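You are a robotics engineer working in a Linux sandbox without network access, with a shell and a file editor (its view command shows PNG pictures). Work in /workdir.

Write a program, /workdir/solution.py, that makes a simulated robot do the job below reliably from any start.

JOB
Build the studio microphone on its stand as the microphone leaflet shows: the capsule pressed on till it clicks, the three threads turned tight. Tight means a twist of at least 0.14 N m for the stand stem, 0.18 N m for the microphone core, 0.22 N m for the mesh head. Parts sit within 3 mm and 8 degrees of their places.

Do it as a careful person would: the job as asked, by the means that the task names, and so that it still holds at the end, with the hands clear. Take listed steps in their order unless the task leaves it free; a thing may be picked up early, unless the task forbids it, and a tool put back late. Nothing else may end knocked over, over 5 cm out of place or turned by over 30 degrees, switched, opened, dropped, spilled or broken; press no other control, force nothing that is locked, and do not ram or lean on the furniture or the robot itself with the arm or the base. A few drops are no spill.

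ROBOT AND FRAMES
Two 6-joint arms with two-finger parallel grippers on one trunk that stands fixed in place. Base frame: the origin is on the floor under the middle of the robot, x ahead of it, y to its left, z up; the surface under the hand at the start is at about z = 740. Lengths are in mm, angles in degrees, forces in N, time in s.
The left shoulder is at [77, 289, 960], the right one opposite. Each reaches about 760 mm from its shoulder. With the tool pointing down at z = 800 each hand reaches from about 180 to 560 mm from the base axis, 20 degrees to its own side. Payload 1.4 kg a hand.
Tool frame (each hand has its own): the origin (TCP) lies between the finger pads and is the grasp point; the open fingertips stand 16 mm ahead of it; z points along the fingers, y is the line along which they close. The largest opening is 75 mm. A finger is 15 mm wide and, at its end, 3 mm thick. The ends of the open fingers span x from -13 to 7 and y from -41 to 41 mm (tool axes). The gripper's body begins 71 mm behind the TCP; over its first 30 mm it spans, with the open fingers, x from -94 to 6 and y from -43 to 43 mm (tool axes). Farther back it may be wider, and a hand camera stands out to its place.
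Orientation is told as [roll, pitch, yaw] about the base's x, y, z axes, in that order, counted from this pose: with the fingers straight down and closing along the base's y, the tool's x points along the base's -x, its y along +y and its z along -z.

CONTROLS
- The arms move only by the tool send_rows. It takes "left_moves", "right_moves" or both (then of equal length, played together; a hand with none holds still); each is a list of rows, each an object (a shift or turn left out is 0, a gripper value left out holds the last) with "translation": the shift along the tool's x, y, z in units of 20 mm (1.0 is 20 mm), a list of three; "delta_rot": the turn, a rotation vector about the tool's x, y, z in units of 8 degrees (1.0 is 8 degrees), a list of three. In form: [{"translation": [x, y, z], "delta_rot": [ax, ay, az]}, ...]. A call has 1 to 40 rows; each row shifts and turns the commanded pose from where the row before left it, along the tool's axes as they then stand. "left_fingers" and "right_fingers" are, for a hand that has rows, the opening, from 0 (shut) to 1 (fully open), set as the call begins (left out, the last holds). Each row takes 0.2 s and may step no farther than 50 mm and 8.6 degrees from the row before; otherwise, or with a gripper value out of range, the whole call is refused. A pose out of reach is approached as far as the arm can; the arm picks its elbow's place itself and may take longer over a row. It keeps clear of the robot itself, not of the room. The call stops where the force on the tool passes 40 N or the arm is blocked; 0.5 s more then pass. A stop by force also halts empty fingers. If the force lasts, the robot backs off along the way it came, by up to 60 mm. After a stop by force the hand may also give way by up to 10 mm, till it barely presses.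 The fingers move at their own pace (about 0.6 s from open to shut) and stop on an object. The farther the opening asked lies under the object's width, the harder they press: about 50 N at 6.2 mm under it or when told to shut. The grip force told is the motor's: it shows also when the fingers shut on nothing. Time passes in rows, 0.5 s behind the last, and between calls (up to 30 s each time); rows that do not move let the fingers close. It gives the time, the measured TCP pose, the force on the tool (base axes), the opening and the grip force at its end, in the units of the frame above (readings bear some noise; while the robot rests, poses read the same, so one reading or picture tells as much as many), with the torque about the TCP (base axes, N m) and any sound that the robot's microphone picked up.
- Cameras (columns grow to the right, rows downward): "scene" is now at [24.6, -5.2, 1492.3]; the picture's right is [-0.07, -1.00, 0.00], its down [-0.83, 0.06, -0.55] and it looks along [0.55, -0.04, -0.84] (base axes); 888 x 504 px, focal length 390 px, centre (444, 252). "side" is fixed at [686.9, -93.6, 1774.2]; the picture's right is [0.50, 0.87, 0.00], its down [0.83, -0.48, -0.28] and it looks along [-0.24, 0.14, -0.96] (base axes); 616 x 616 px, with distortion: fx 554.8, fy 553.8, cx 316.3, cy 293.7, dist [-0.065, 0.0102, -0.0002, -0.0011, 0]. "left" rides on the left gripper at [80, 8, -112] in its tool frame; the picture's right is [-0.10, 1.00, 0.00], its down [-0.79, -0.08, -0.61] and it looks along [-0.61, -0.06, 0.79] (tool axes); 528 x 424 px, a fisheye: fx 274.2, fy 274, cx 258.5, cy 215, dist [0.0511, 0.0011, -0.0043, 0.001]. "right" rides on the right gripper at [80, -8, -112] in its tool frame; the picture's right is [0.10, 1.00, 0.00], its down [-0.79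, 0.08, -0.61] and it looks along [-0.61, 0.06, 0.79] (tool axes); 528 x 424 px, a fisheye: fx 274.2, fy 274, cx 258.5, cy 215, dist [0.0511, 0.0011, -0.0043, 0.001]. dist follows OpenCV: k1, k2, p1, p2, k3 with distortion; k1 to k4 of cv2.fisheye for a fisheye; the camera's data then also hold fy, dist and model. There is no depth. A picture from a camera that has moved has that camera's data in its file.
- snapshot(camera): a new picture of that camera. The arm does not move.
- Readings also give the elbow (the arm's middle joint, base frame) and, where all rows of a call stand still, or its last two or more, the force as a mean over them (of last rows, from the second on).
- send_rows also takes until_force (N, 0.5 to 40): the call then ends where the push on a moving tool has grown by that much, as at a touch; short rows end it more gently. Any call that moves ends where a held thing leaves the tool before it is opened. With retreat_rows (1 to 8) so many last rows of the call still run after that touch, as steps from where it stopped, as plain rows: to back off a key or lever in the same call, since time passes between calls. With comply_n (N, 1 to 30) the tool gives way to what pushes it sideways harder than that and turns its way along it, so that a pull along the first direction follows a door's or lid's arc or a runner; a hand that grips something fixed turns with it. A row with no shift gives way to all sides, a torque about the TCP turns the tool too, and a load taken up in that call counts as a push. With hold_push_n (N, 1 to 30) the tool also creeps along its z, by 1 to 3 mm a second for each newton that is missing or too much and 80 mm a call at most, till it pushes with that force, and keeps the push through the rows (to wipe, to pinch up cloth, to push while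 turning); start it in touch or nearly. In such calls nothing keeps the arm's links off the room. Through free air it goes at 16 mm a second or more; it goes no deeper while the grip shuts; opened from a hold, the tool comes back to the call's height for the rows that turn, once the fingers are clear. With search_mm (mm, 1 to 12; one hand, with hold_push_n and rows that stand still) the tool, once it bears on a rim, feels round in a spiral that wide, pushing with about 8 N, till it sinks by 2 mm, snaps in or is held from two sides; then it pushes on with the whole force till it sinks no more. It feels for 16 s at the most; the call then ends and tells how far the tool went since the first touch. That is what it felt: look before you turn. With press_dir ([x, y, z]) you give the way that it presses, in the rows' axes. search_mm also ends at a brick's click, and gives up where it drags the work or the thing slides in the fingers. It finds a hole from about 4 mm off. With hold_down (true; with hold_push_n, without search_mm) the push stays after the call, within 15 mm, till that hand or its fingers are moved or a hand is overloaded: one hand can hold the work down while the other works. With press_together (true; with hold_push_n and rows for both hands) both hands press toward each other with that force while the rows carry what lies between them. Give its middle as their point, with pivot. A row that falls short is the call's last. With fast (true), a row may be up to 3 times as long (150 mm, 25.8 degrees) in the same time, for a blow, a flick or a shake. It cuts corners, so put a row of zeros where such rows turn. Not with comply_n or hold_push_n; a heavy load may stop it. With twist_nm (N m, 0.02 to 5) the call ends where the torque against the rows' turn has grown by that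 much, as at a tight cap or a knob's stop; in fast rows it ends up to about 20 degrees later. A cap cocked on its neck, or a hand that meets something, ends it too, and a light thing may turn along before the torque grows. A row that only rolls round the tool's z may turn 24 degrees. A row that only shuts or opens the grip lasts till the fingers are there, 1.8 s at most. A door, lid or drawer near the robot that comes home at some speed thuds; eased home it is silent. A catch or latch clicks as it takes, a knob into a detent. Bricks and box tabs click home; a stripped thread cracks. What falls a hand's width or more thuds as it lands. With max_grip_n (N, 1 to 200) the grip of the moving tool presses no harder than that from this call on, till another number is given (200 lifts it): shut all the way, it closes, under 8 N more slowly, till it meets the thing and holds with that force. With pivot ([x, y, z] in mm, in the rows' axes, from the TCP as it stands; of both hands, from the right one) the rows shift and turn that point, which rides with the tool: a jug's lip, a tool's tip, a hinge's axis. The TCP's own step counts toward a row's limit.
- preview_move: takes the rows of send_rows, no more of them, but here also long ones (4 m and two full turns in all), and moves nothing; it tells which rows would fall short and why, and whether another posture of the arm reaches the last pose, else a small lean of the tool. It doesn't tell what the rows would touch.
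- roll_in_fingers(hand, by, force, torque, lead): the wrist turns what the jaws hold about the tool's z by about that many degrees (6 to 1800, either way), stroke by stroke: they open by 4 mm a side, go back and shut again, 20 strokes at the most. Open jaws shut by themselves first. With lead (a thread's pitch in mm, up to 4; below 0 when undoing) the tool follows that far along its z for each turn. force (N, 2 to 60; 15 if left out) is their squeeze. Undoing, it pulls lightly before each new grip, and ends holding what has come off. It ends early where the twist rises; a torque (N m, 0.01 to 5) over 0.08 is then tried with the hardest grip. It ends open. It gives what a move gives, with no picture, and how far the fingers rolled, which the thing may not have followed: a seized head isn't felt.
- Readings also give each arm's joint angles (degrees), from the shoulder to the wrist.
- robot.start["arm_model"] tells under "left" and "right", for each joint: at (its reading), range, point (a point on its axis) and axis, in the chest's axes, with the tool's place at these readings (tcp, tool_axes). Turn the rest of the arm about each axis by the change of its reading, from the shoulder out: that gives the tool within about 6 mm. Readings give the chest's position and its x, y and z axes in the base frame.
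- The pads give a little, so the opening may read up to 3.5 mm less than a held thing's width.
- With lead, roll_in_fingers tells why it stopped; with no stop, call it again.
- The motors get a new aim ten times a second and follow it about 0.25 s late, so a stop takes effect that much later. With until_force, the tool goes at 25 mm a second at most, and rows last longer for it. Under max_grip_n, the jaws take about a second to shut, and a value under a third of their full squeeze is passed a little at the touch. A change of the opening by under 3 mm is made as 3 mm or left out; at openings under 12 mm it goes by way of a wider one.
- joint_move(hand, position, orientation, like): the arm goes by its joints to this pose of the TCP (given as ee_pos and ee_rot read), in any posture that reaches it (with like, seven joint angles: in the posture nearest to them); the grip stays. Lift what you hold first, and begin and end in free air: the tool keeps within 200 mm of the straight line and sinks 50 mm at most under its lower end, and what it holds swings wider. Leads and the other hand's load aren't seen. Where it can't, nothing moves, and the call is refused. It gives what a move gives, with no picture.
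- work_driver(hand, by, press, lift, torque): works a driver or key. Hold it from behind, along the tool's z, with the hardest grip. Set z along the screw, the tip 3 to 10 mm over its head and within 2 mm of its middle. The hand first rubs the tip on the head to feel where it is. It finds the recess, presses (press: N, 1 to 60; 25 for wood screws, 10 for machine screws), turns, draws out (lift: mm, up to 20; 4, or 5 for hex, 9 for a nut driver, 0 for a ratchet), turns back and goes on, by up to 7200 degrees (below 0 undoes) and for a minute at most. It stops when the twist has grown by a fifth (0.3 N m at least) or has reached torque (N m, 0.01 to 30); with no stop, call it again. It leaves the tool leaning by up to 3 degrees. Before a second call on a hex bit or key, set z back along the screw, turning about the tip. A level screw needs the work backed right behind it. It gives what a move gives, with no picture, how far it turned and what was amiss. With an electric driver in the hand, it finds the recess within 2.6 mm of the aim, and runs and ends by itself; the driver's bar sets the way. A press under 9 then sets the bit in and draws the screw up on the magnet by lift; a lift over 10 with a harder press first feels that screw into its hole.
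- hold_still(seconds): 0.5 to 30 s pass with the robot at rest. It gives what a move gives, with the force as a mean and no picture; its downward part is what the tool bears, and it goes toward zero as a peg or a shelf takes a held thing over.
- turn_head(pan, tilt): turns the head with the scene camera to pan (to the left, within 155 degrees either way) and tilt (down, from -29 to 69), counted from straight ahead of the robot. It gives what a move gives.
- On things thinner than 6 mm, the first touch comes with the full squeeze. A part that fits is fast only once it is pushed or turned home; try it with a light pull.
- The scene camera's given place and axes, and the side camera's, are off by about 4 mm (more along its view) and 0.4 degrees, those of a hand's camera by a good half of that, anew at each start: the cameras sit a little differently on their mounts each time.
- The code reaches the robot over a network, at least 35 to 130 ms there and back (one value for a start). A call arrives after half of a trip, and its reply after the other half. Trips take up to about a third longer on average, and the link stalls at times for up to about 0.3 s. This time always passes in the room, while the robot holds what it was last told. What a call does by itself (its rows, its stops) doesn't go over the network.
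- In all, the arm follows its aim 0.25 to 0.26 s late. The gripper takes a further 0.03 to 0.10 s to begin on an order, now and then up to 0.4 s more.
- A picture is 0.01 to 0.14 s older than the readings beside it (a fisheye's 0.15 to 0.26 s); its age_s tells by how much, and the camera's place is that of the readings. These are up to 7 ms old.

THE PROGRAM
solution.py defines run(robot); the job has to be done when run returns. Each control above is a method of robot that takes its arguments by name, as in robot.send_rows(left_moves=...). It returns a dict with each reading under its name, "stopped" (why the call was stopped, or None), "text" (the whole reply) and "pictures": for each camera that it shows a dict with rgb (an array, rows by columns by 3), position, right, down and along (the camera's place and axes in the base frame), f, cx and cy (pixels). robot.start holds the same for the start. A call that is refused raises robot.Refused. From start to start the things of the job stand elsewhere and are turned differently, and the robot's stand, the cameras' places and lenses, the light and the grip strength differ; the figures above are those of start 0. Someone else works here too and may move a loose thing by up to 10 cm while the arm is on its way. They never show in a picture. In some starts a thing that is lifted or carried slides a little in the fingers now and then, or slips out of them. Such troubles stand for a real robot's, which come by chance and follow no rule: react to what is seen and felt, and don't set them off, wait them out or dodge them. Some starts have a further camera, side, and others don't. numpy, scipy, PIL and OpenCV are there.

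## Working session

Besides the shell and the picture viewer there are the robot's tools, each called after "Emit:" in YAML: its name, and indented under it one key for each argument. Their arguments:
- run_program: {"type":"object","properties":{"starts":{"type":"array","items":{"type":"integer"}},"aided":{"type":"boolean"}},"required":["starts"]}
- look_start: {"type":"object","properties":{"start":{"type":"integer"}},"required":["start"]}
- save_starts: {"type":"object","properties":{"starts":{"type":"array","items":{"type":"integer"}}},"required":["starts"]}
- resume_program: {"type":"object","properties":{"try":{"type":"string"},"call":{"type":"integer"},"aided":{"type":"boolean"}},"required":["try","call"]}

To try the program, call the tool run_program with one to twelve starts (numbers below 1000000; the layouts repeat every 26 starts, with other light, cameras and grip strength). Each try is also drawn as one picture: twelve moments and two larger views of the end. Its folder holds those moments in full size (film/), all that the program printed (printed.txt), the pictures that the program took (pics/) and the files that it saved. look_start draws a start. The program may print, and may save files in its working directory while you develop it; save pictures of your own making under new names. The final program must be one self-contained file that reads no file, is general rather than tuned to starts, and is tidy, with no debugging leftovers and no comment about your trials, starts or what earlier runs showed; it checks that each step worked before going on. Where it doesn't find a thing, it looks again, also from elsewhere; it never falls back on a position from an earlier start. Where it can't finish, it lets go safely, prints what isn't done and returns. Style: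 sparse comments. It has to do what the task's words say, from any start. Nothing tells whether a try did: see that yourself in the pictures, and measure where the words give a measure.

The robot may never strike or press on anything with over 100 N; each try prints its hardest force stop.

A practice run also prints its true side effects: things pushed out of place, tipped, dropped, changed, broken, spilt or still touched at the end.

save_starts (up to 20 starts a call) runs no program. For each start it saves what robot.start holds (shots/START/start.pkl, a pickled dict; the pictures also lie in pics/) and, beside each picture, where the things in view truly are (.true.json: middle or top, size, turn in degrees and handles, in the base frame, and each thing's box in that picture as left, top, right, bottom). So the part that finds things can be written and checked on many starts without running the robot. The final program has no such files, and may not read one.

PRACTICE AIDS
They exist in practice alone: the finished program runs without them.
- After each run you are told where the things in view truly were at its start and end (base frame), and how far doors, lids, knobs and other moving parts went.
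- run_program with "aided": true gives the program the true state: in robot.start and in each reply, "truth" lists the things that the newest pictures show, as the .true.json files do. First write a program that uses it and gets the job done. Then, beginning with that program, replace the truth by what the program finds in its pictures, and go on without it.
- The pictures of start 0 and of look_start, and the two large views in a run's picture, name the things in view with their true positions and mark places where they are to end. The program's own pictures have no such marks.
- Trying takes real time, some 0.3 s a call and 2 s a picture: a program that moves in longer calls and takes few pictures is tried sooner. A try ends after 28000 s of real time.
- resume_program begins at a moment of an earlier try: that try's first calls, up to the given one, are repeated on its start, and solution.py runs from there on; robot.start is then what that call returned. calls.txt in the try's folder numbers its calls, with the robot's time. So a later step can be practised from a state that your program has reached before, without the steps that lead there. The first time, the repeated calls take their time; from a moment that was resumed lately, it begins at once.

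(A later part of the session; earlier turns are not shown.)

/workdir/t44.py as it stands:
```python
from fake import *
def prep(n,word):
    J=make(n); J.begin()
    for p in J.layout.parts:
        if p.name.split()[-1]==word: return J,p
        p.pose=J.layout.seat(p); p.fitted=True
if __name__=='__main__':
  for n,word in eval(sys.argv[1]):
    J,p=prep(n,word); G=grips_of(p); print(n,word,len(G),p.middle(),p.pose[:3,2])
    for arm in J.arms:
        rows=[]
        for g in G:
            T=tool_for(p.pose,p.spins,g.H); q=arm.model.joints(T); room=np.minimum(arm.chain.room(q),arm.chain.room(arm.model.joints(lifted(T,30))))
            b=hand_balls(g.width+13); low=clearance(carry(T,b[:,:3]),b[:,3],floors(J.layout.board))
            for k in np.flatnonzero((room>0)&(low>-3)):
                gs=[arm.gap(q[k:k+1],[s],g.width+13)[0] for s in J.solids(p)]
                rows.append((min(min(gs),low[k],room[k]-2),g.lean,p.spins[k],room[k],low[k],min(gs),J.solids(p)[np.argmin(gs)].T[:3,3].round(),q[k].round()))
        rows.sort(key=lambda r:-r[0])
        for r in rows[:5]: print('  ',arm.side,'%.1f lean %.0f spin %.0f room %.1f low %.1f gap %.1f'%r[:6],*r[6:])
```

```bash
cd /workdir; cat src/70_steps.py
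```

```text
# ---------------------------------------------------------------- assembly

# The twist (N m, as reckoned from the wrist's give) at which a thread is tight with some to spare.
TIGHT = 0.38
# How far a thread is sure to run freely, and the finest step in turning it.
THREAD, NOTCH = 1050, 2.5
# Where to aim, off the seen axis, on each try to enter a part.
AIMS = np.vstack([np.zeros(3), heading(np.arange(0, 360, 120.0))])
# The way in which a part feels for its entry, and how hard it presses (N) along it.
SPIRAL = np.r_[1, 2.5, np.linspace(4, 0, 22)][:, None] * heading(100.0 * np.arange(24))
SPIRAL[:, 2] = np.interp(np.arange(24), [0, 4], [3, -1.5])
TOUCH = np.interp(np.arange(24), [2, 6], [0, 1]) * (1 + 0.7 * (-1) ** np.arange(1, 25))
# How a part may have slid between the pads, and how it may have stuck on the stand.
SLIPS = combinations(np.arange(-12, 13, 1.5), [0], np.arange(-12, 13, 1.5), [0], np.arange(-24, 25, 4), [0])
TILTS = np.arange(-16, 17, 4)


class Assembly(Bench):
    """The steps of the leaflet."""

    def seat_costs(self, part, grips, height, rise):
        """For each arm, grip and spin, how awkward it is to hold the part at this height over its seat."""
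        layout, T = self.layout, self.layout.seat(part, height)
        below = [solid for other in layout.stack() if other is not part for solid in other.solids()]
        costs = np.vstack([reach_costs(arm, part.spins, [T], grips, self.solids(part), layout.board, rise) for arm in self.arms])
        return costs + np.array([[0 if shuts_freely(part, T, grip, below) else np.inf] for grip in grips])

    def entry_costs(self, part, grips):
        unseen = np.array([[0 if from_above(part, grip) else 3] for grip in grips])
        return self.seat_costs(part, grips, part.play, part.over + 10 - part.play) + unseen

    def offset(self, part, T):
        """How far the part at T is off its seat's axis, how high over the seat, and how much it tilts."""
        T = inverse(self.layout.seat(part)) @ T
        return norm(T[:2, 3]), T[2, 3], angle_between(T[:3, 2], Z)

    def attend(self, arm, part, height):
        """Brings the other hand's camera to where it sees the joint from the side."""
        helper, layout = self.other(arm), self.layout
        screens = layout.solids(*layout.stack()) + arm.solids()
        if helper.part is None:
            helper.fingers(70)
        self.face(helper, layout.seat(part, height)[:3, 3], 170, screens, carry(arm.pose, [CAMERA_PLACE])[0], 25)

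    def watch(self, hands, part, T):
        """Pictures from these hands, each lined up on the edges where the part at T enters."""
        layout, views = self.layout, [self.look(hand) for hand in hands]
        below = [other for other in layout.stack() if other is not part]
        for hand, view in zip(hands, views):
            hand.model.displace(anchor(view, below, part.solids(T), layout.seat(part, part.entry)[:3, 3]))
            weigh_looks(view, layout.board, [], part.solids(T))
        return views, [solid for other in below for solid in other.solids()]

    def gauge(self, arm):
        """Sees how the held part stands to the stack, and corrects the grip by that."""
        part = arm.part
        views, below = self.watch([arm, self.other(arm)], part, arm.held_pose)
        spread = np.array([2, 1, 2, 0.7, 3, 0.7 * (part is self.layout.shield)])
        side = np.cross(arm.pose[:3, 1], arm.held_pose[:3, 2])
        find = fit_free(views, part, arm.pose @ squared(arm.grip.H, arm.grip).H, side, below, spread, SLIPS)
        if find.edges < 0.35:
            raise Trouble("the %s doesn't show in the hand as it should" % part.name)
        H = inverse(arm.pose) @ find.pose
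        arm.grip = squared(H, arm.grip)._replace(H=H)
        return find.pose

    def inspect(self, arm, part):
        """Sees how the part sits on the stand. Gives its height over the seat and its tilt."""
        if norm(arm.pose[:3, 3] - part.middle()) > 200:
            self.attend(self.other(arm), part, part.height / 2)
        self.attend(arm, part, part.height / 2)
        views, below = self.watch([arm, self.other(arm)], part, part.pose)
        far = combinations([0], [0], np.arange(-1, part.over + 3), TILTS, TILTS, [0])
        find = fit_free(views, part, self.layout.seat(part), X, below, np.array([0.7, 0.7, 3, 2, 2, 0]), far)
        if find.edges + 0.4 * find.colour < 0.4:
            part.pose, part.fitted = None, False
            raise Trouble("the %s is not on the stand" % part.name)
        part.pose = find.pose
        return self.offset(part, find.pose)[1:]

    def line_up(self, arm, aim):
        """Brings the held part to the pose aim, by sight."""
        for _ in range(4):
            seen = self.gauge(arm)
            T = tool_like(arm.part, aim, arm.grip.H, arm.pose)
            way = arm.model.joints(straight(arm.pose, T))
            if arm.chain.room(way).min() < -1 or arm.gap(way, self.obstacles(arm), arm.opening).min() < 0:
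                raise Trouble("the %s can't be lined up in this grip" % arm.part.name)
            if norm(seen[:3, 3] - aim[:3, 3]) > 4:
                arm.glide(way)
            arm.settle(T, 0.6, tip=arm.grip.H)
            if norm(seen[:3, 3] - aim[:3, 3]) < 2.5:
                break

    def holding(self, arm, spots):
        """Joint angles that hold the part upright at these spots over its seat."""
        return arm.model.joints(shift(spots) @ tool_like(arm.part, self.layout.seat(arm.part), arm.grip.H, arm.pose))

    def spot(self, arm):
        return arm.held_pose[:3, 3] - self.layout.seat(arm.part)[:3, 3]

    def feel_in(self, arm, aim):
        """Slides the held part lightly over its entry, in narrowing circles round aim, till it slips in."""
        entry, middle = arm.part.entry, aim
        for _ in range(4):
            q = self.holding(arm, middle + SPIRAL + entry * Z)
            arm.run(q + np.outer(TOUCH, arm.lean(q[-1], -Z)))
            if self.spot(arm)[2] < entry - 1.5:
                break
            middle = middle + np.clip(0.6 * (aim - self.spot(arm)), -1.5, 1.5) * [1, 1, 0]

    def lower(self, arm, force):
        """Lets the held part down till it rests, or bears this force; shakes it where it sticks."""
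        part, push, height = arm.part, 0.0, self.spot(arm)[2]
        while height > part.play + 0.5 and push <= force:
            step = 3 if height > part.entry - 6 else 7
            q = self.holding(arm, max(height - step, part.play - 1.2) * Z)
            q = q + arm.lean(q, -push * Z)
            if push >= 1.5 and height > part.play + 1.5:
                arm.run(q + SHAKE)
            else:
                arm.glide(q[None], 0.3)
            last, height = height, self.spot(arm)[2]
            push = push + 1.5 if last - height < 0.8 else max(0, push - 0.75)

    def leave(self, arm):
        """Lets go of the part on the stand."""
        part = arm.part
        part.pose, part.fitted, part.doubt = self.layout.seat(part, part.play), True, 0
        part.turned, part.clicked = 0, False
        arm.release()
        self.rise(arm, 50)

    def put_on(self, part):
        """Fetches the part and sets it on the stand. Gives the arm, which then hovers over it."""
        layout = self.layout
        arm = self.fetch(part, self.entry_costs(part, grips_of(part)).min(-1))
        spin = part.spins[self.entry_costs(part, [arm.grip])[self.arms.index(arm), 0].argmin()]
        self.hover(arm, tool_for(layout.seat(part, part.over + 8), spin, arm.grip.H), 10)
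        self.attend(arm, part, part.entry)
        for aim in AIMS:
            self.line_up(arm, shift(aim) @ layout.seat(part, part.entry + 4))
            self.feel_in(arm, aim)
            self.lower(arm, 1.5 if part.radius > 2 * part.height else 4.5)
            off, height, tilt = self.offset(part, self.gauge(arm))
            if height < max(part.play + 1.5, part.entry - 4) and off < 5:
                self.leave(arm)
                return arm
            arm.line(lifted(arm.pose, part.entry + 8 - height), 0.3)
        raise Trouble("the %s doesn't enter" % part.name)

    def regrips(self, part, height):
        """Upright grips on the part as it sits on the stand, and their costs for each arm and spin."""
        grips = [grip for grip in grips_of(part) if from_above(part, grip)]
        costs = self.seat_costs(part, grips, height, 0) + np.array([[grip.cost] for grip in grips])
        if not np.isfinite(costs.min()):
            raise Trouble("no hand reaches the %s on the stand" % part.name)
        return grips, costs

    def reach(self, arm, part, grip, T):
        """Brings the open fingers round the part on the stand."""
        arm.fingers(grip.width + 2 * MARGIN)
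        self.hover(arm, T, 60)
        self.watch([arm], part, part.pose)
        self.descend(arm, T, 60)

    def stroke(self, arm, part, way, pace):
        """Turns the part along way, pressing lightly, till it is tight; pace at a time where the thread may end.

        Gives the waypoint reached, and whether it is tight.
        """
        at, twist = 0, 0
        while at < len(way) - 1 and twist < TIGHT:
            step = NOTCH if twist > 0.2 else np.clip(THREAD - part.turned, pace, 30)
            last, at = at, min(len(way) - 1, at + int(step / NOTCH))
            part.turned += NOTCH * (at - last)
            arm.run([q + arm.lean(q, -3 * Z) for q in way[at:last:-3][::-1]])
            twist = -arm.effort()[5]
        return at, twist >= TIGHT

    def screw(self, arm, part):
        """Turns the part, grip by grip, till it is tight twice running, and checks that it is down."""
        grips, costs = self.regrips(part, 2)
        spans = strokes(costs)
        costs = 300 / (spans + 1) + np.array([[grip.cost + abs(grip.lean - 10) / 25] for grip in grips])
        hand, index, spin = cheapest(costs)
        arm, grip, angles = self.arms[hand], grips[index], np.arange(5, spans[hand, index, spin] - 4, NOTCH)
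        if len(angles) * NOTCH < 30:
            raise Trouble("no hand has room to turn the %s" % part.name)
        tools = tool_for(self.layout.seat(part, 2), part.spins[spin] - angles, grip.H)
        at, tight, limit = len(tools) // 2, 0, part.turned + 1.5 * THREAD
        self.reach(arm, part, grip, tools[at])
        while tight < (2 if part.turned > THREAD - 60 else 4) and part.turned < limit:
            way = arm.model.joints(tools)
            arm.glide(way[at::-1], 1)
            arm.settle(tools[0], 1.5, 1)
            arm.squeeze(min(45, 1100 / grip.width), grip.width)
            at, stopped = self.stroke(arm, part, way, NOTCH * (2 - tight))
            arm.release()
            tight = stopped * (1 + tight * (at * NOTCH < 45))
        self.rise(arm, 60)
        height, tilt = self.inspect(arm, part)
        if tight < 2 or height > (3.2 if part.turned > THREAD - 60 else 2) or tilt > 5:
            raise Trouble("the %s is not screwed down tight" % part.name)

    def push(self, part):
        """Takes hold of the part on the stand and pushes it down, harder each time, till it clicks. Gives the arm."""
        grips, costs = self.regrips(part, part.play)
        tools = tool_for(self.layout.seat(part, part.play), part.spins, np.array([grip.H for grip in grips])[:, None])
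        for hand, index, spin in np.argwhere(np.isfinite(costs)):
            arm = self.arms[hand]
            q = arm.model.joints(tools[index, spin])
            lead = arm.lean(q, -36 * Z)
            costs[hand, index, spin] += norm(lead) / 10 + max(0, 5 - arm.chain.room(q + lead))
        hand, index, spin = cheapest(costs)
        arm = self.arms[hand]
        self.reach(arm, part, grips[index], tools[index, spin])
        arm.squeeze(45, grips[index].width)
        rest, ramp = arm.q, np.interp(np.arange(1, 24), [0, 10, 13, 21], [0, 1, 1, 0])
        for force in (22, 28, 33):
            with suppress(Trouble):
                arm.run(rest + np.outer(ramp, arm.lean(rest, -force * Z)))
            part.clicked = any(sound in str(arm.reply.get("heard")) for sound in ("snap", "click"))
            if part.clicked or arm.reply["stopped"]:
                break
        arm.release()
        self.rise(arm, 50)
        return arm

    def press(self, arm, part):
        """Presses the part on, and checks that it has clicked or else is plainly down."""
        height, tilt = self.inspect(arm if part.clicked else self.push(part), part)
        if height > (2.5 if part.clicked else 0.6):
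            part.clicked = False
            raise Trouble("the %s is not pressed home" % part.name)

    def seat_down(self, arm, part):
        """Sees that a loose-fitting part is down. Where it is cocked or leans, the pads set it straight."""
        for attempt in range(5):
            height, tilt = self.inspect(arm, part)
            aside = 0 if part.round else self.offset(part, shift(part.middle()))[0]
            if height < (2 if part.round else 3) and tilt < 5 and aside < (2.3 if attempt < 3 else 4):
                return
            height = max(0, self.offset(part, shift(part.middle() - part.height / 2 * Z))[1])
            grips, costs = self.regrips(part, height)
            lean = bearing(part.pose[:3, 2] @ self.layout.seat(part)[:3, :3]) + 45 * (attempt > 1) * attempt
            costs = costs + 3 * np.cos(np.radians(part.spins - lean)) ** 2
            hand, index, spin = cheapest(costs)
            arm, T = self.arms[hand], self.layout.seat(part, height)
            self.reach(arm, part, grips[index], tool_for(T, part.spins[spin], grips[index].H))
            part.pose, part.fitted = T if part.round else part.pose, False
            arm.take(part, grips[index])
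            if aside:
                arm.settle(tool_like(part, T, arm.grip.H, arm.pose), 0.5)
            self.lower(arm, 1.5 * (1 + attempt))
            self.leave(arm)
        raise Trouble("the %s doesn't go down" % part.name)

    def let_go(self, arm):
        """Leaves a held part on the stand if it has entered, and else on the board; then clears the hand."""
        part, layout = arm.part, self.layout
        if part is not None and arm.opening > 1.5:
            arm.grip = arm.grip._replace(width=arm.opening)
            off, height, _ = self.offset(part, arm.held_pose)
            if off < 8 and height < part.entry - 2:
                return self.leave(arm)
            self.rise(arm, 30)
            return self.put_down(arm, resting_places(part, layout.board, self.solids(), [arm]))
        if arm.shut:
            arm.release()
        self.rise(arm, 50)

    def withdraw(self):
        """Empties both hands and parks them."""
        for arm in self.arms:
            if not arm.parked() or arm.part is not None:
                with suppress(*self.mishaps):
                    self.let_go(arm)
        for arm in self.arms:
            with suppress(*self.mishaps):
                self.park(arm)
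        for arm in self.arms:
            self.park(arm)
            arm.go_home()

    def recover(self, part):
        """Clears the hands after a mishap. A part that left them may have dropped into its place."""
        self.withdraw()
        if part.pose is None and part.released is not None and self.offset(part, part.released)[0] < 25:
            part.pose, part.fitted = self.layout.seat(part, part.play), True
        if part.fitted:
            with suppress(Trouble):
                self.inspect(self.arms[0], part)
        if not part.fitted:
            self.survey()

    def fit(self, part, finish):
        """One step of the leaflet, with several tries."""
        self.tried = []
        for attempt in range(6):
            try:
                if attempt:
                    self.recover(part)
                elif not self.layout.views:
                    self.survey()
                finish(self.arms[0] if part.fitted else self.put_on(part), part)
                part.pose = self.layout.seat(part)
                return
            except self.mishaps as trouble:
                print("Trouble with the %s: %s." % (part.name, trouble))
        raise Trouble("the %s could not be fitted" % part.name)

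    def build(self, done):
        self.begin()
        steps = self.screw, self.seat_down, self.screw, self.seat_down, self.seat_down, self.press, self.screw, self.seat_down
        for part, finish in zip(self.layout.parts, steps):
            self.fit(part, finish)
            done.append(part.name)


def run(robot):
    job, done = Assembly(robot), []
    try:
        job.build(done)
    except job.mishaps as trouble:
        print("Not done: %s. Still to fit: %s." % (trouble, ", ".join(p.name for p in make_parts()[1 + len(done):])))
    else:
        print("The microphone is built.")
    if job.layout is not None:
        try:
            job.withdraw()
        except job.mishaps as trouble:
            print("The hands are not parked: %s." % trouble)
```

```bash
cd /workdir; cat src/40_arm.py
```

```text
# ---------------------------------------------------------------- arms

PARK = {"left": [280, 450, 1000], "right": [280, -450, 1000]}
STIFFNESS = np.radians([80, 80, 80, 10, 10, 10])
FRICTION = np.array([0.15, 0.34, 0.22, 0.17, 0.17, 0.17])
# Past this angle of the elbow, the joints' friction reads as a large force on the tool.
STRETCHED = -57
LEVERS = np.array([8.0, 8, 7, 4, 3, 2])
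SHAKE = np.outer(np.r_[0, 10:-1:-1] / 10 * (-1) ** np.arange(12), [0.45, 1.0, -0.7, 0.5, -0.45, 0.45])
FINGER_RIDGE = np.array([[5.8, 3.5, 12], [5.8, 4.2, 7.5], [5.8, 5.3, 0.7], [5.8, 7.7, -12.2], [5.8, 9.5, -17.4],
                         [5.8, 13.7, -27], [5.8, 17.2, -35.8], [5.8, 21.9, -47]])
FINGER_BACK = np.array([[-3, 0.3, 15.2], [-8.1, 0.3, 13.2], [-13.5, 0.3, 7.3], [-21.7, 0.45, -1.6], [-28.7, 0.9, -11],
                        [-36.3, 1.4, -19.9]])
CAMERA_PLACE = np.array([79.5, 7.8, -111.9])
CAMERA_AXES = np.array([[-0.0976, -0.7872, -0.609], [0.9952, -0.0771, -0.0598], [0.0001, -0.6119, 0.791]])


def finger_outline(opening):
    edges = []
    for sign in (1, -1):
        for line, outward in ((FINGER_RIDGE, sign * Y), (FINGER_BACK, Z - 3 * sign * Y)):
            points, tangents = polyline((line + [0, opening / 2, 0]) * [1, sign, 1], 3)
            edges.append((points, tangents, np.tile(unit(outward), (len(points), 1)), np.zeros(len(points), bool)))
    return joined(edges)


class Calibration:
    """How the hand and its camera truly lie for given readings, as a Kalman filter fed by pictures."""

    OFFSET, ROOT, SAG, MOUNT, LOCAL = slice(0, 6), slice(6, 9), slice(9, 13), slice(13, 19), slice(19, 25)
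    SPREAD = np.r_[1, 1, 1, 1.8, 1.8, 2, 7, 7, 5, 0.05, 0.1, 0.3, 0.3, 2.2, 2.2, 2.2, 0.3, 0.3, 0.3,
                   1.0, 1.0, 1.3, 0.25, 0.25, 0.3]
    PLAY = 0.12

    def __init__(self, chain, side):
        self.chain = chain
        self.x = np.zeros(len(self.SPREAD))
        self.x[self.SAG] = 0.02, 0.1, 0.1, 0
        self.P = np.diag(self.SPREAD ** 2)
        self.slack = 0.0
        mirror = np.array([1, 1 if side == "left" else -1, 1])
        axes = mirror[:, None] * CAMERA_AXES * [mirror[1], 1, 1]
        self.nominal_mount = pose(Rotation.from_matrix(axes).as_matrix(), CAMERA_PLACE * mirror)

    def _bend(self, q, x):
        bend = x[..., self.OFFSET].copy() + 0 * q
        bend[..., 0] -= self.slack
        bend[..., 1:5] += x[..., self.SAG] * self.chain.gravity(q)
        return bend

    def tool(self, q, x=None):
        x = self.x if x is None else x
        return nudge(shift(x[..., self.ROOT]) @ self.chain.tool(q + self._bend(q, x)), x[..., self.LOCAL])

    def joints(self, T):
        """The readings at which the tool truly has the poses T."""
        true = self.chain.joints(shift(-self.x[self.ROOT]) @ nudge(T, -self.x[self.LOCAL]))
        return true - self._bend(np.nan_to_num(true) - self.x[self.OFFSET], self.x)

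    def mount(self, x=None):
        return nudge(self.nominal_mount, (self.x if x is None else x)[..., self.MOUNT])

    def displace(self, step):
        self.x[self.LOCAL][:3] += step

    def moved(self, change):
        self.slack = np.clip(self.slack + change[0], -self.PLAY, self.PLAY)
        keep = np.ones(len(self.x))
        keep[self.LOCAL] = np.exp(-norm(change) / 40 - 0.02)
        self.x *= keep
        self.P = self.P * np.outer(keep, keep) + np.diag((1 - keep ** 2) * self.SPREAD ** 2)

    def _learn(self, view, camera, locate, least, loose=()):
        view.T = camera(self.x)
        J = step_between(view.T, camera(self.x + 0.01 * np.eye(len(self.x)))).T / 0.01
        before = np.diag(np.r_[np.zeros(6), loose] ** 2)
        before[:6, :6] = J @ self.P @ J.T
        step, after, matched, is_loose = locate(before)
        good = matched.sum() >= least and step @ np.linalg.solve(before, step) < 40
        if good:
            gain = self.P @ J.T @ np.linalg.inv(before[:6, :6])
            self.x = self.x + gain @ step[:6]
            self.P = self.P - gain @ (before - after)[:6, :6] @ gain.T
        view.T = camera(self.x)
        return (step[6:], np.sqrt(np.trace(after[6:, 6:])), (matched & is_loose).sum()) if good else None

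    def learn_mount(self, view, opening):
        return self._learn(view, self.mount, lambda spread: view.locate(
            lambda: finger_outline(opening), -view.bright, -np.inf, spread), 45)

    def learn_place(self, view, q, board, base, doubt):
        """Learns from the board's edges. Gives the base's shift, the doubt left and its edges matched, or None."""
        return self._learn(view, lambda x: self.tool(q, x) @ self.mount(x),
                           lambda spread: locate_on_board(view, board, base, spread), 30, [doubt, doubt])


class Arm:
    """One arm with its hand. Poses handed in and out are true ones; the calibration stands between."""

    def __init__(self, robot, side, pair):
        self.robot, self.side, self.pair = robot, side, pair
        self.chain = Chain(robot.start, side)
        self.model = Calibration(self.chain, side)
        self.q, self.drag = None, np.zeros(6)
        self.shut, self.part, self.grip = False, None, None
        self.read(robot.start)
        self.command, self.home = self.q.copy(), self.chain.joints(pose(TOOL_DOWN, PARK[side]))

    def read(self, reply):
        side = self.side
        R = Rotation.from_euler("xyz", reply[side + "_ee_rot"], degrees=True).as_matrix() @ TOOL_DOWN
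        q = self.chain.joints(pose(R, reply[side + "_ee_pos"]))
        if self.q is not None:
            self.model.moved(q - self.q)
        self.q, self.reply, self.opening = q, reply, reply[side + "_gripper_width"]

    @property
    def pose(self):
        return self.model.tool(self.q)

    @property
    def held_pose(self):
        return self.pose @ self.grip.H

    def run(self, commands, opening=None, **options):
        """Plays joint commands, one a row, or more where a step would be too long."""
        q = np.vstack([self.command, commands])
        if np.isnan(q).any():
            raise Trouble("a pose is out of reach")
        steps = step_between(self.chain.tool(q[:-1]), self.chain.tool(q[1:]))
        counts = 1 + np.maximum(norm(steps[:, :3]) / 47, norm(steps[:, 3:]) / 8.2).astype(int)
        commands = np.vstack([np.linspace(a, b, n + 1)[1:] for a, b, n in zip(q, q[1:], counts)])
        if opening is not None:
            options[self.side + "_fingers"] = float(np.clip(opening / 75, 0, 1))
        for first in range(0, len(commands), 40):
            chunk = np.vstack([self.command, commands[first:first + 40]])
            poses = self.chain.tool(chunk)
            steps = inverse(poses[:-1]) @ poses[1:]
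            rows = [{"translation": (D[:3, 3] / 20).tolist(), "delta_rot": (turn_vector(D[:3, :3]) / 8).tolist()}
                    for D in steps]
            self.read(self.robot.send_rows(**{self.side + "_moves": rows}, **options))
            self.command = chunk[-1]
            for change in np.diff(chunk, axis=0):
                self.drag = np.clip(self.drag + change, -FRICTION, FRICTION)
            if self.reply["stopped"] or any(key.startswith(self.side + " hand out of reach") for key in self.reply):
                self.halt()
            if self.part is not None and not self.spans(self.grip.width):
                raise Trouble("the %s slipped in the fingers" % self.part.name)

    def halt(self):
        """After a stop either hand may have backed off, and is commanded to where it has got to."""
        last = self.reply
        rest = self.robot.hold_still(seconds=1.5)
        for arm in self.pair:
            arm.read(rest)
            arm.command = arm.q.copy()
        self.reply = last
        raise Trouble("a move of the %s hand fell short (%s)" % (self.side, last["stopped"] or "out of reach"))

    def spans(self, width):
        return max(width - 5.5, 1.5) < self.opening < width + 2.5

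    def parked(self):
        return np.abs(self.q - self.home).max() < 3

    def go_home(self):
        """Goes to the parking place by the joints; the robot's command is then known exactly."""
        self.read(self.robot.joint_move(hand=self.side, position=PARK[self.side], orientation=[0, 0, 0]))
        self.command = self.home.copy()

    def follow(self, waypoints, speed=1.0):
        """Moves through joint waypoints, easing in and out and lingering at corners."""
        q = np.vstack([self.command, waypoints])
        if np.isnan(q).any():
            raise Trouble("a pose is out of reach")
        q = np.vstack([np.linspace(a, b, int(np.abs(b - a).max()) + 2) for a, b in zip(q, q[1:])])
        poses = self.chain.tool(q)
        steps = step_between(poses[:-1], poses[1:])
        cost = np.max([norm(steps[:, :3]) / 38, norm(steps[:, 3:]) / 7.5, np.abs(np.diff(q, axis=0)).max(1) / 9], 0)
        if len(q) > 3:
            ways = unit(np.diff(q, axis=0) * LEVERS)
            cost[1:-1] += (cost[1:-1] < 1e-9) * (1 - dot(ways[:-2], ways[2:])) * speed * (norm(q[-1] - q[0]) > 5)
        time = np.r_[0, np.cumsum(cost / speed + 1e-9)]
        n = int(np.ceil(time[-1] + min(2, 2 * time[-1])))
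        pace = np.minimum(1, np.minimum(np.arange(1, n + 1), np.arange(n, 0, -1)) / 2.9)
        at = np.cumsum(pace) / pace.sum() * time[-1]
        rows = np.array([np.interp(at, time, joint) for joint in q.T]).T
        self.run(np.vstack([rows, rows[-1], rows[-1]]))

    def line(self, target, speed=1.0):
        self.follow(self.model.joints(straight(self.pose, target)), speed)

    def glide(self, waypoints, speed=0.4):
        """Follows a short way with the lead that the joints' friction calls for."""
        self.follow(waypoints + np.clip(waypoints - self.q, -FRICTION, FRICTION), speed)

    def settle(self, target, within=0.6, rounds=3, tip=np.eye(4)):
        """Brings the tip to its target. A dying shake undoes the joints' friction and shows where the command truly is."""
        self.command = np.clip(self.command, self.q + self.drag - 0.3, self.q + self.drag + 0.3)
        for _ in range(rounds):
            miss = step_between(self.pose @ tip, target @ tip)
            if norm(miss[:2]) < within and abs(miss[2]) < 0.7 + within and norm(miss[3:]) < 1:
                break
            self.run(self.model.joints(target) + SHAKE)
            self.drag, self.command = np.zeros(6), 0.4 * self.command + 0.6 * self.q

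    def lean(self, q, force, torque=(0, 0, 0)):
        """The lead of the command with which the tool exerts this force (N) and torque (N m)."""
        return self.chain.jacobian(q).T @ np.r_[np.degrees(force) / 1000, torque] / STIFFNESS

    def effort(self):
        """The likeliest force and torque that the tool exerts, from how far the joints trail their command."""
        A = self.chain.jacobian(self.q).T * np.r_[np.degrees([1e-3] * 3), 1, 1, 1]
        usual, noise = np.diag([3, 3, 5, 0.12, 0.12, 0.6]) ** 2, np.diag(0.2 * STIFFNESS) ** 2
        trail = self.command - self.q - self.drag
        return usual @ A.T @ np.linalg.solve(A @ usual @ A.T + noise, STIFFNESS * trail)

    def fingers(self, opening):
        if abs(opening - self.opening) > 3:
            self.run([self.command] * (2 + int(abs(opening - self.opening) / 15)), opening)

    def squeeze(self, force, width):
        self.shut = True
        self.run([self.command] * 6, 0, max_grip_n=force)
        if not self.spans(width):
            raise Trouble("a grip on %.0f mm closed to %.0f mm" % (width, self.opening))

    def take(self, part, grip):
        H = inverse(self.pose) @ part.pose
        self.squeeze(part.squeeze, grip.width)
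        self.part, self.grip = part, squared(H, grip)
        part.pose, part.held = None, True

    def release(self):
        """Stops pushing, then opens the fingers a little."""
        part, self.part, self.shut = self.part, None, False
        if part is not None:
            part.held, part.released = False, self.held_pose
        opening = max(self.opening, self.grip.width if part else 0) + 2 * MARGIN + 1.5
        with suppress(Trouble):
            self.follow([self.q], 0.5)
        self.fingers(min(75, opening))

    def snapshot(self):
        return View(self.robot.snapshot(camera=self.side)["pictures"][self.side])

    def gap(self, q, solids, opening=None):
        """Clearance of the forearm and the hand at the joint angles q (n, 6): as it is, or empty and so far open."""
        balls = hand_balls(self.opening if opening is None else opening)
        if opening is None and self.part is not None:
            balls = np.vstack([balls, np.pad(carry(self.grip.H, self.part.points), [(0, 0), (0, 1)])])
        shoulder, elbow, fourth, centre, _ = self.chain.links(q)
        T, motor = self.model.tool(q), self.chain.motor(q)
        links = np.stack([fourth, (2 * fourth + elbow) / 3, (centre + 2 * motor) / 3, motor], 1)
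        upper = shoulder[:, None] + np.linspace(-0.2, 1, 7)[:, None] * (elbow - shoulder)[:, None]
        own = norm(upper - carry(T, [CAMERA_PLACE * [1, 0, 1]])).min(1) - 88
        return np.min([clearance(carry(T, balls[:, :3]), balls[:, 3], solids),
                       clearance(links, np.array([55.0, 55, 44, 44]), solids), np.where(own < 0, own, np.inf)], 0)

    def solids(self):
        """The arm as it stands, for the other one to keep clear of."""
        shoulder, elbow, fourth, centre, _ = self.chain.links(self.q)
        T, half = self.pose, self.opening / 2
        load = [] if self.part is None else self.part.solids(self.held_pose, 10)
        return [rod(shoulder, elbow, 45), rod(elbow, fourth, 50), rod(fourth, centre, 40),
                rod(centre, self.chain.motor(self.q), 35),
                box(T, [-94, -48, -200], [8, 48, -56], 10), box(T, [8, -20, -140], [105, 20, -95], 10),
                box(T, [-65, -half - 22, -56], [7, half + 22, -20], 10),
                box(T, [-32, -half - 8, -20], [7, half + 8, 16], 10)] + load

    def _raised(self, q):
        """Postures that lift the hand from q, drawing it back or tipping it up where the arm is too short."""
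        T, found = self.model.tool(q), []
        back, tip = grid(np.arange(0, 161, 20.0), np.arange(0, 41, 5.0))
        order = np.argsort(back + 3 * tip)
        steps = np.c_[-np.outer(back, heading(q[0])), -np.outer(tip, heading(q[0] + 90))][order]
        for up, drawn in ((25, 0), (50, 0), (90, 0), (150, 20), (220, 60), (40, 50), (120, 130), (260, 160)):
            options = self.model.joints(nudge(T, steps + np.r_[up * Z - drawn * heading(q[0]), 0, 0, 0]))
            found += list(options[self.chain.room(options) > 2][:1])
        return found

    def _escape(self, q, solids):
        """Postures that lead from q, step by step, to more room, and on upward from there."""
        draw, found = np.random.default_rng(0), [q]
        for _ in range(5):
            ways = found[-1] + np.linspace(0, 35, 6)[:, None, None] * unit(draw.normal(size=(120, 6))) / LEVERS
            gaps = self.gap(ways.reshape(-1, 6), solids).reshape(6, -1)
            gain = (gaps[-1] - gaps[0]) * (gaps.min(0) >= gaps[0]) * (self.chain.room(ways[-1]) > 1)
            if gaps[0, 0] > 30 or gain.max() < 1:
                break
            found.append(ways[-1, gain.argmax()])
        return found[1:] + self._raised(found[-1]) * (len(found) > 1)

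    def route(self, goal, solids):
        """Joint waypoints that lead to goal clear of the solids: the shortest way through a few drawn postures."""
        ends = np.array([self.q, goal])
        tight = self.gap(ends, solids)

        def free(q, margin):
            away = norm((q[:, None] - ends) * LEVERS)
            return self.gap(q, solids) > np.minimum(margin, (tight - 0.7 + away / 6).min(1))

        draw = np.random.default_rng(0)
        seeds = np.array([q for end in ends for q in self._raised(end) + self._escape(end, solids)] + list(ends))
        share = draw.random((500, 1))
        drawn = share * draw.choice(seeds, 500) + (1 - share) * draw.choice(seeds, 500)
        drawn += draw.normal(size=(500, 6)) * [4, 12, 10, 14, 10, 10] - [0, 8, 0, 8, 0, 0]
        drawn = drawn[self.chain.room(drawn) > 3]
        for margin in (28, 15, 5):
            nodes = np.vstack([ends, seeds[:-2][free(seeds[:-2], margin)], drawn[free(drawn, margin + 8)][:70]])
            lengths, sound = norm((nodes[:, None] - nodes) * LEVERS) + 30, set()
            for _ in range(250):
                before = dijkstra(lengths, indices=1, return_predecessors=True)[1]
                if before[0] < 0:
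                    break
                path = [0]
                while path[-1] != 1:
                    path.append(before[path[-1]])
                for a, b in set(zip(path, path[1:])) - sound:
                    if free(np.linspace(nodes[a], nodes[b], int(lengths[a, b] / 5)), margin).all():
                        sound.add((a, b))
                    else:
                        lengths[a, b] = lengths[b, a] = np.inf
                if sound.issuperset(zip(path, path[1:])):
                    return nodes[path[1:]]
        raise Trouble("the %s hand has no free way" % self.side)

    def way_out(self, T, height, solids):
        """Joint waypoints, from T on, that draw the hand clear within the plane of its pads, upward if it can."""
        closing, best, merit = T[:3, 1], None, 0
        up, home = (unit(way - dot(way, closing) * closing) for way in (Z, unit((self.chain.root - T[:3, 3]) * [1, 1, 0])))
        back = unit(-T[:3, 2] + dot(T[:3, 2], up) * up)
        ways = [up, up + 0.3 * home, up + 0.5 * back, up + 0.7 * home, up + 1.2 * back, 1.2 * back + 0.3 * up, -1.2 * T[:3, 2]]
        share = np.linspace(0, 1, int(height / 3) + 2)[:, None]
        for tip, way in itertools.product((0, 8, -8, 18, -18), ways):
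            q = self.model.joints(nudge(T, share * np.r_[height * way, tip * closing]))
            room = self.chain.room(q)
            q = q[np.minimum.accumulate(room) > np.clip(room[0] - 0.3, -2, 0.5)]
            gaps = self.gap(q, solids)
            q = q[np.minimum.accumulate(gaps) > np.minimum(gaps[:1], 6) - 1]
            score = len(q) / len(share) + (len(q) > 0 and (self.part is not None or gaps[len(q) - 1] > 10))
            score -= 0.1 * (len(q) > 0 and q[-1, 2] < min(q[0, 2] - 1, STRETCHED))
            if score > merit:
                best, merit = q, score
            if merit == 2:
                break
        if best is None:
            raise Trouble("a pose is out of reach")
        return best

    def vantage(self, point, distance, solids, screens, shun=None, rise=52):
        """Joint angles for a look at point past the screens, and its cost; across the sight from shun, if given."""
        side, up, low, far = grid(np.arange(0, 360, 15.0), np.arange(5, 81, 10.0), np.array([-10.0, 2, 14, 26]),
                                  np.array([1, 1.25, 1.6, 2.1]))
        sight = aim(side, 90 - up)[..., 2]
        R = aim(side, 90 - up + low - 37.7)
        q = self.model.joints(pose(R, point - (distance * far)[:, None] * sight - R @ self.model.mount()[:3, 3]))
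        cost = norm(q - self.q) / 150 + np.abs(up - rise) / 25 + np.abs(low - 12) / 25 + 2.5 * np.log(far)
        cost += np.maximum(0, 1 - self.chain.room(q) / 15)
        if shun is not None:
            cost += 4 * np.cos(np.radians(side - bearing(point - shun))) ** 2
        keep = np.flatnonzero(self.chain.room(q) > 4)
        keep = keep[self.gap(q[keep], solids) > 18]
        if not len(keep):
            return None, np.inf
        rays = point - (np.linspace(0.12, 1, 36) * distance * far[keep, None])[..., None] * sight[keep, None]
        free = clearance(rays, np.zeros(36), [screen._replace(pad=0) for screen in screens])
        cost = cost[keep] + np.clip(14 - free, 0, 20) / 3
        return q[keep[cost.argmin()]], cost.min()
```

```bash
cd /workdir; cat t64.py; echo ------; cat fake.py | head -120
```

```text
from t44 import *
import mic
def line_up(self,arm,aim):
    T = tool_like(arm.part, aim, arm.grip.H, arm.pose)
    way = arm.model.joints(straight(arm.pose, T)); O=self.obstacles(arm)
    print(arm.part.name,'room',arm.chain.room(way),'gap',arm.gap(way,O,arm.opening),'q',arm.q,way[-1])
    g=[arm.gap(way,[s],arm.opening).min() for s in O]; print([(round(g[k],1),O[k].T[:3,3].round().tolist()) for k in np.argsort(g)[:3]])
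    raise SystemExit
Dry.line_up=line_up
for n,w in ((6,'damper'),(24,'ring')):
    J,p=prep(n,w)
    try: J.put_on(p)
    except SystemExit: pass
J,p=prep(23,'capsule'); J.survey(); J.find(p)
print(p.middle(),p.pose[:3,2],J.layout.board[:3,3],[(q.name,q.middle()) for q in J.layout.loose()])
G=grips_of(p); fin=J.entry_costs(p,G).min(-1); poses=np.array([p.pose])
old=lambda s,q:np.nan_to_num(np.minimum(np.minimum(q-s.LIMITS[:,0],s.LIMITS[:,1]-q).min(-1),(q[...,2]+68)/2),nan=-90)
for name in 'new','old':
    if name=='old': Chain.room=old
    for ang in SLANTS:
      for k,a in enumerate(J.arms):
        c=reach_costs(a,p.spins,poses,[askew(g,ang) for g in G],J.solids(p)+p.solids(pad=2)*bool(ang),J.layout.board).min((0,2))
        if np.isfinite(c).any(): print(name,ang,a.side,[(G[i].lean,round(c[i],1),round(G[i].cost,1),round(fin[k,i],1)) for i in np.argsort(c)[:6] if np.isfinite(c[i])])
------
"""Planning-only dry run with perfect kinematics and stubbed vision."""
from dev import *
import mic,json,glob,traceback,multiprocessing as mp,os
def layout_truth(s):
    tr={}
    for f in glob.glob('/workdir/shots/%d/pics/*.true.json'%s): tr.update({t['name']:t for t in json.load(open(f))['things']})
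    return tr
class Refused(Exception): pass
class Fake:
    Refused=Refused
    def __init__(s,n):
        s.start=pickle.load(open('/workdir/shots/%d/start.pkl'%n,'rb')); s.T={}; s.w={'left':75,'right':75}; s.t=0; s.width=0; s.calls=0
        for h in s.w: s.T[h]=pose(Rotation.from_euler("xyz",s.start[h+"_ee_rot"],degrees=True).as_matrix()@TOOL_DOWN,s.start[h+'_ee_pos'])
    def reply(s):
        r={'stopped':None,'heard':'snap','time':s.t}; s.calls+=1
        for h,T in s.T.items(): r[h+'_ee_pos']=T[:3,3]; r[h+'_ee_rot']=Rotation.from_matrix(T[:3,:3]@TOOL_DOWN).as_euler('xyz',degrees=True); r[h+'_gripper_width']=s.w[h]
        return r
    def joint_move(s,hand,position,orientation): s.T[hand]=pose(TOOL_DOWN,position); s.t+=1; return s.reply()
    def send_rows(s,**k):
        for h in s.T:
            for row in k.get(h+'_moves',[]):
                assert norm(np.array(row['translation']))<=2.5 and norm(np.array(row['delta_rot']))<=8.6/8
                s.T[h]=s.T[h]@pose(turn(np.array(row['delta_rot'])*8),np.array(row['translation'])*20); s.t+=.2
            if h+'_fingers' in k: s.w[h]=k[h+'_fingers']*75 or s.width-1
        s.t+=.6; return s.reply()
mic.FRICTION=np.zeros(6)+1e-9
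class Dry(Assembly):
    def begin(s):
        for a in s.arms: a.go_home()
        s.layout=L=Layout(s.board)
        for p in L.parts[:-1]: p.pose=p.rest(s.poses[p.name](p)[None],s.board)[0]; p.doubt=1
        L.confirm=lambda p,v:setattr(p,'doubt',0) or True; L.note=lambda v:None; L.base.doubt=.5
        s.sweep(2)
    def survey(s):
        for a in s.arms: s.park(a)
        for p in s.layout.loose():
            if p.pose is None: raise RuntimeError('lost '+p.name)
    def look(s,a): return None
    def watch(s,*a): return None,None
    def gauge(s,arm): return arm.held_pose
    def face(s,arm,*a,**k):
        ok=Assembly.face(s,arm,*a,**k)
        if not ok: s.txt+=' NOFACE'
        return ok
    def inspect(s,arm,part):
        s.attend(arm,part,part.height/2); part.pose=s.layout.seat(part); return 0,0
    def stroke(s,arm,part,way,pace):
        arm.effort=lambda:np.r_[0,0,0,0,0,-.5*(part.turned>1085)]
        if part.turned==0: s.txt+=' S%.0f'%(len(way)*2.5)
        return Assembly.stroke(s,arm,part,way,pace)
    def pick(s,part,m):
        s.txt+=' %s%.0f/%.0f'%(m.arm.side[0],m.grip.lean,m.grip.width)+('a%.0f'%angle_between(m.askew[:3,2],m.grip.H[:3,2]))*bool(abs(m.askew[1,2])>.01)+('' if m.target is None else '>%s'%'LU'[int(m.target[2,2]>.9)])
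        w=m.arm.way_out; m.arm.fingers(m.grip.width+13); n=len(w(tool_for(m.start,m.spin,m.askew),45,s.obstacles(m.arm))); s.txt+='W%d'%n*(n<17)
        return Assembly.pick(s,part,m)
    def fit(s,part,f):
        s.txt+='\n   '+part.name.split()[-1]+':'; t=time.process_time()
        try: Assembly.fit(s,part,f)
        except Trouble as e:
            s.txt+=' FAILED'; part.pose=s.layout.seat(part); part.fitted=True
        s.txt+=' (%.0fs)'%(time.process_time()-t)
_sq=Arm.squeeze
def sq(a,f,w): a.robot.width=w; _sq(a,f,w)
Arm.squeeze=sq
Arm.lean=lambda a,q,f,t=0:np.zeros(6)
CUR=[]
def _pr(*a): CUR[-1].txt+=' [%s @%s]'%(sys.exc_info()[1],'<'.join(f.name for f in traceback.extract_tb(sys.exc_info()[2])[::-1][:4]))
mic.print=_pr
mic.anchor=lambda *a:np.zeros(3)
def make(n,jit=0):
    rng=np.random.default_rng(n); tr=layout_truth(n%26); J=Dry(Fake(n%26)); J.txt=''; CUR.append(J)
    J.board=shift(np.round(np.array(tr['pop shield']['centre'])+[-72,240,0],-1)*[1,1,0]+[0,0,752])
    J.poses={k:(lambda p,k=k,sg=rng.choice([1,-1]):truth_pose(p,tr[NAMES[k]],sg,J.board)) for k in NAMES}
    for a in J.arms: a.model.x[:9]=rng.normal(size=9)*a.model.SPREAD[:9]*.8
    return J
def one(a):
    n,only=a; J=make(n)
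    try:
        if only:
            J.begin(); steps=J.screw,J.seat_down,J.screw,J.seat_down,J.seat_down,J.press,J.screw,J.seat_down
            for p,f in zip(J.layout.parts,steps):
                if p.name.split()[-1] in only: J.survey(); J.fit(p,f)
                else: p.pose=J.layout.seat(p); p.fitted=True
        else: J.build([])
        J.withdraw()
    except Trouble as e: J.txt+=' END[%s]'%e
    except Exception: J.txt+=traceback.format_exc()[-500:]
    return '== %d base %s t%.0f'%(n,J.layout.base.pose[:2,3],J.robot.t)+J.txt.replace('\n   ',' | ')
if __name__=='__main__':
    with mp.Pool(2) as P:
        for r in P.imap(one,[(n,sys.argv[2:]) for n in eval(sys.argv[1])]): print(r,flush=True)
```

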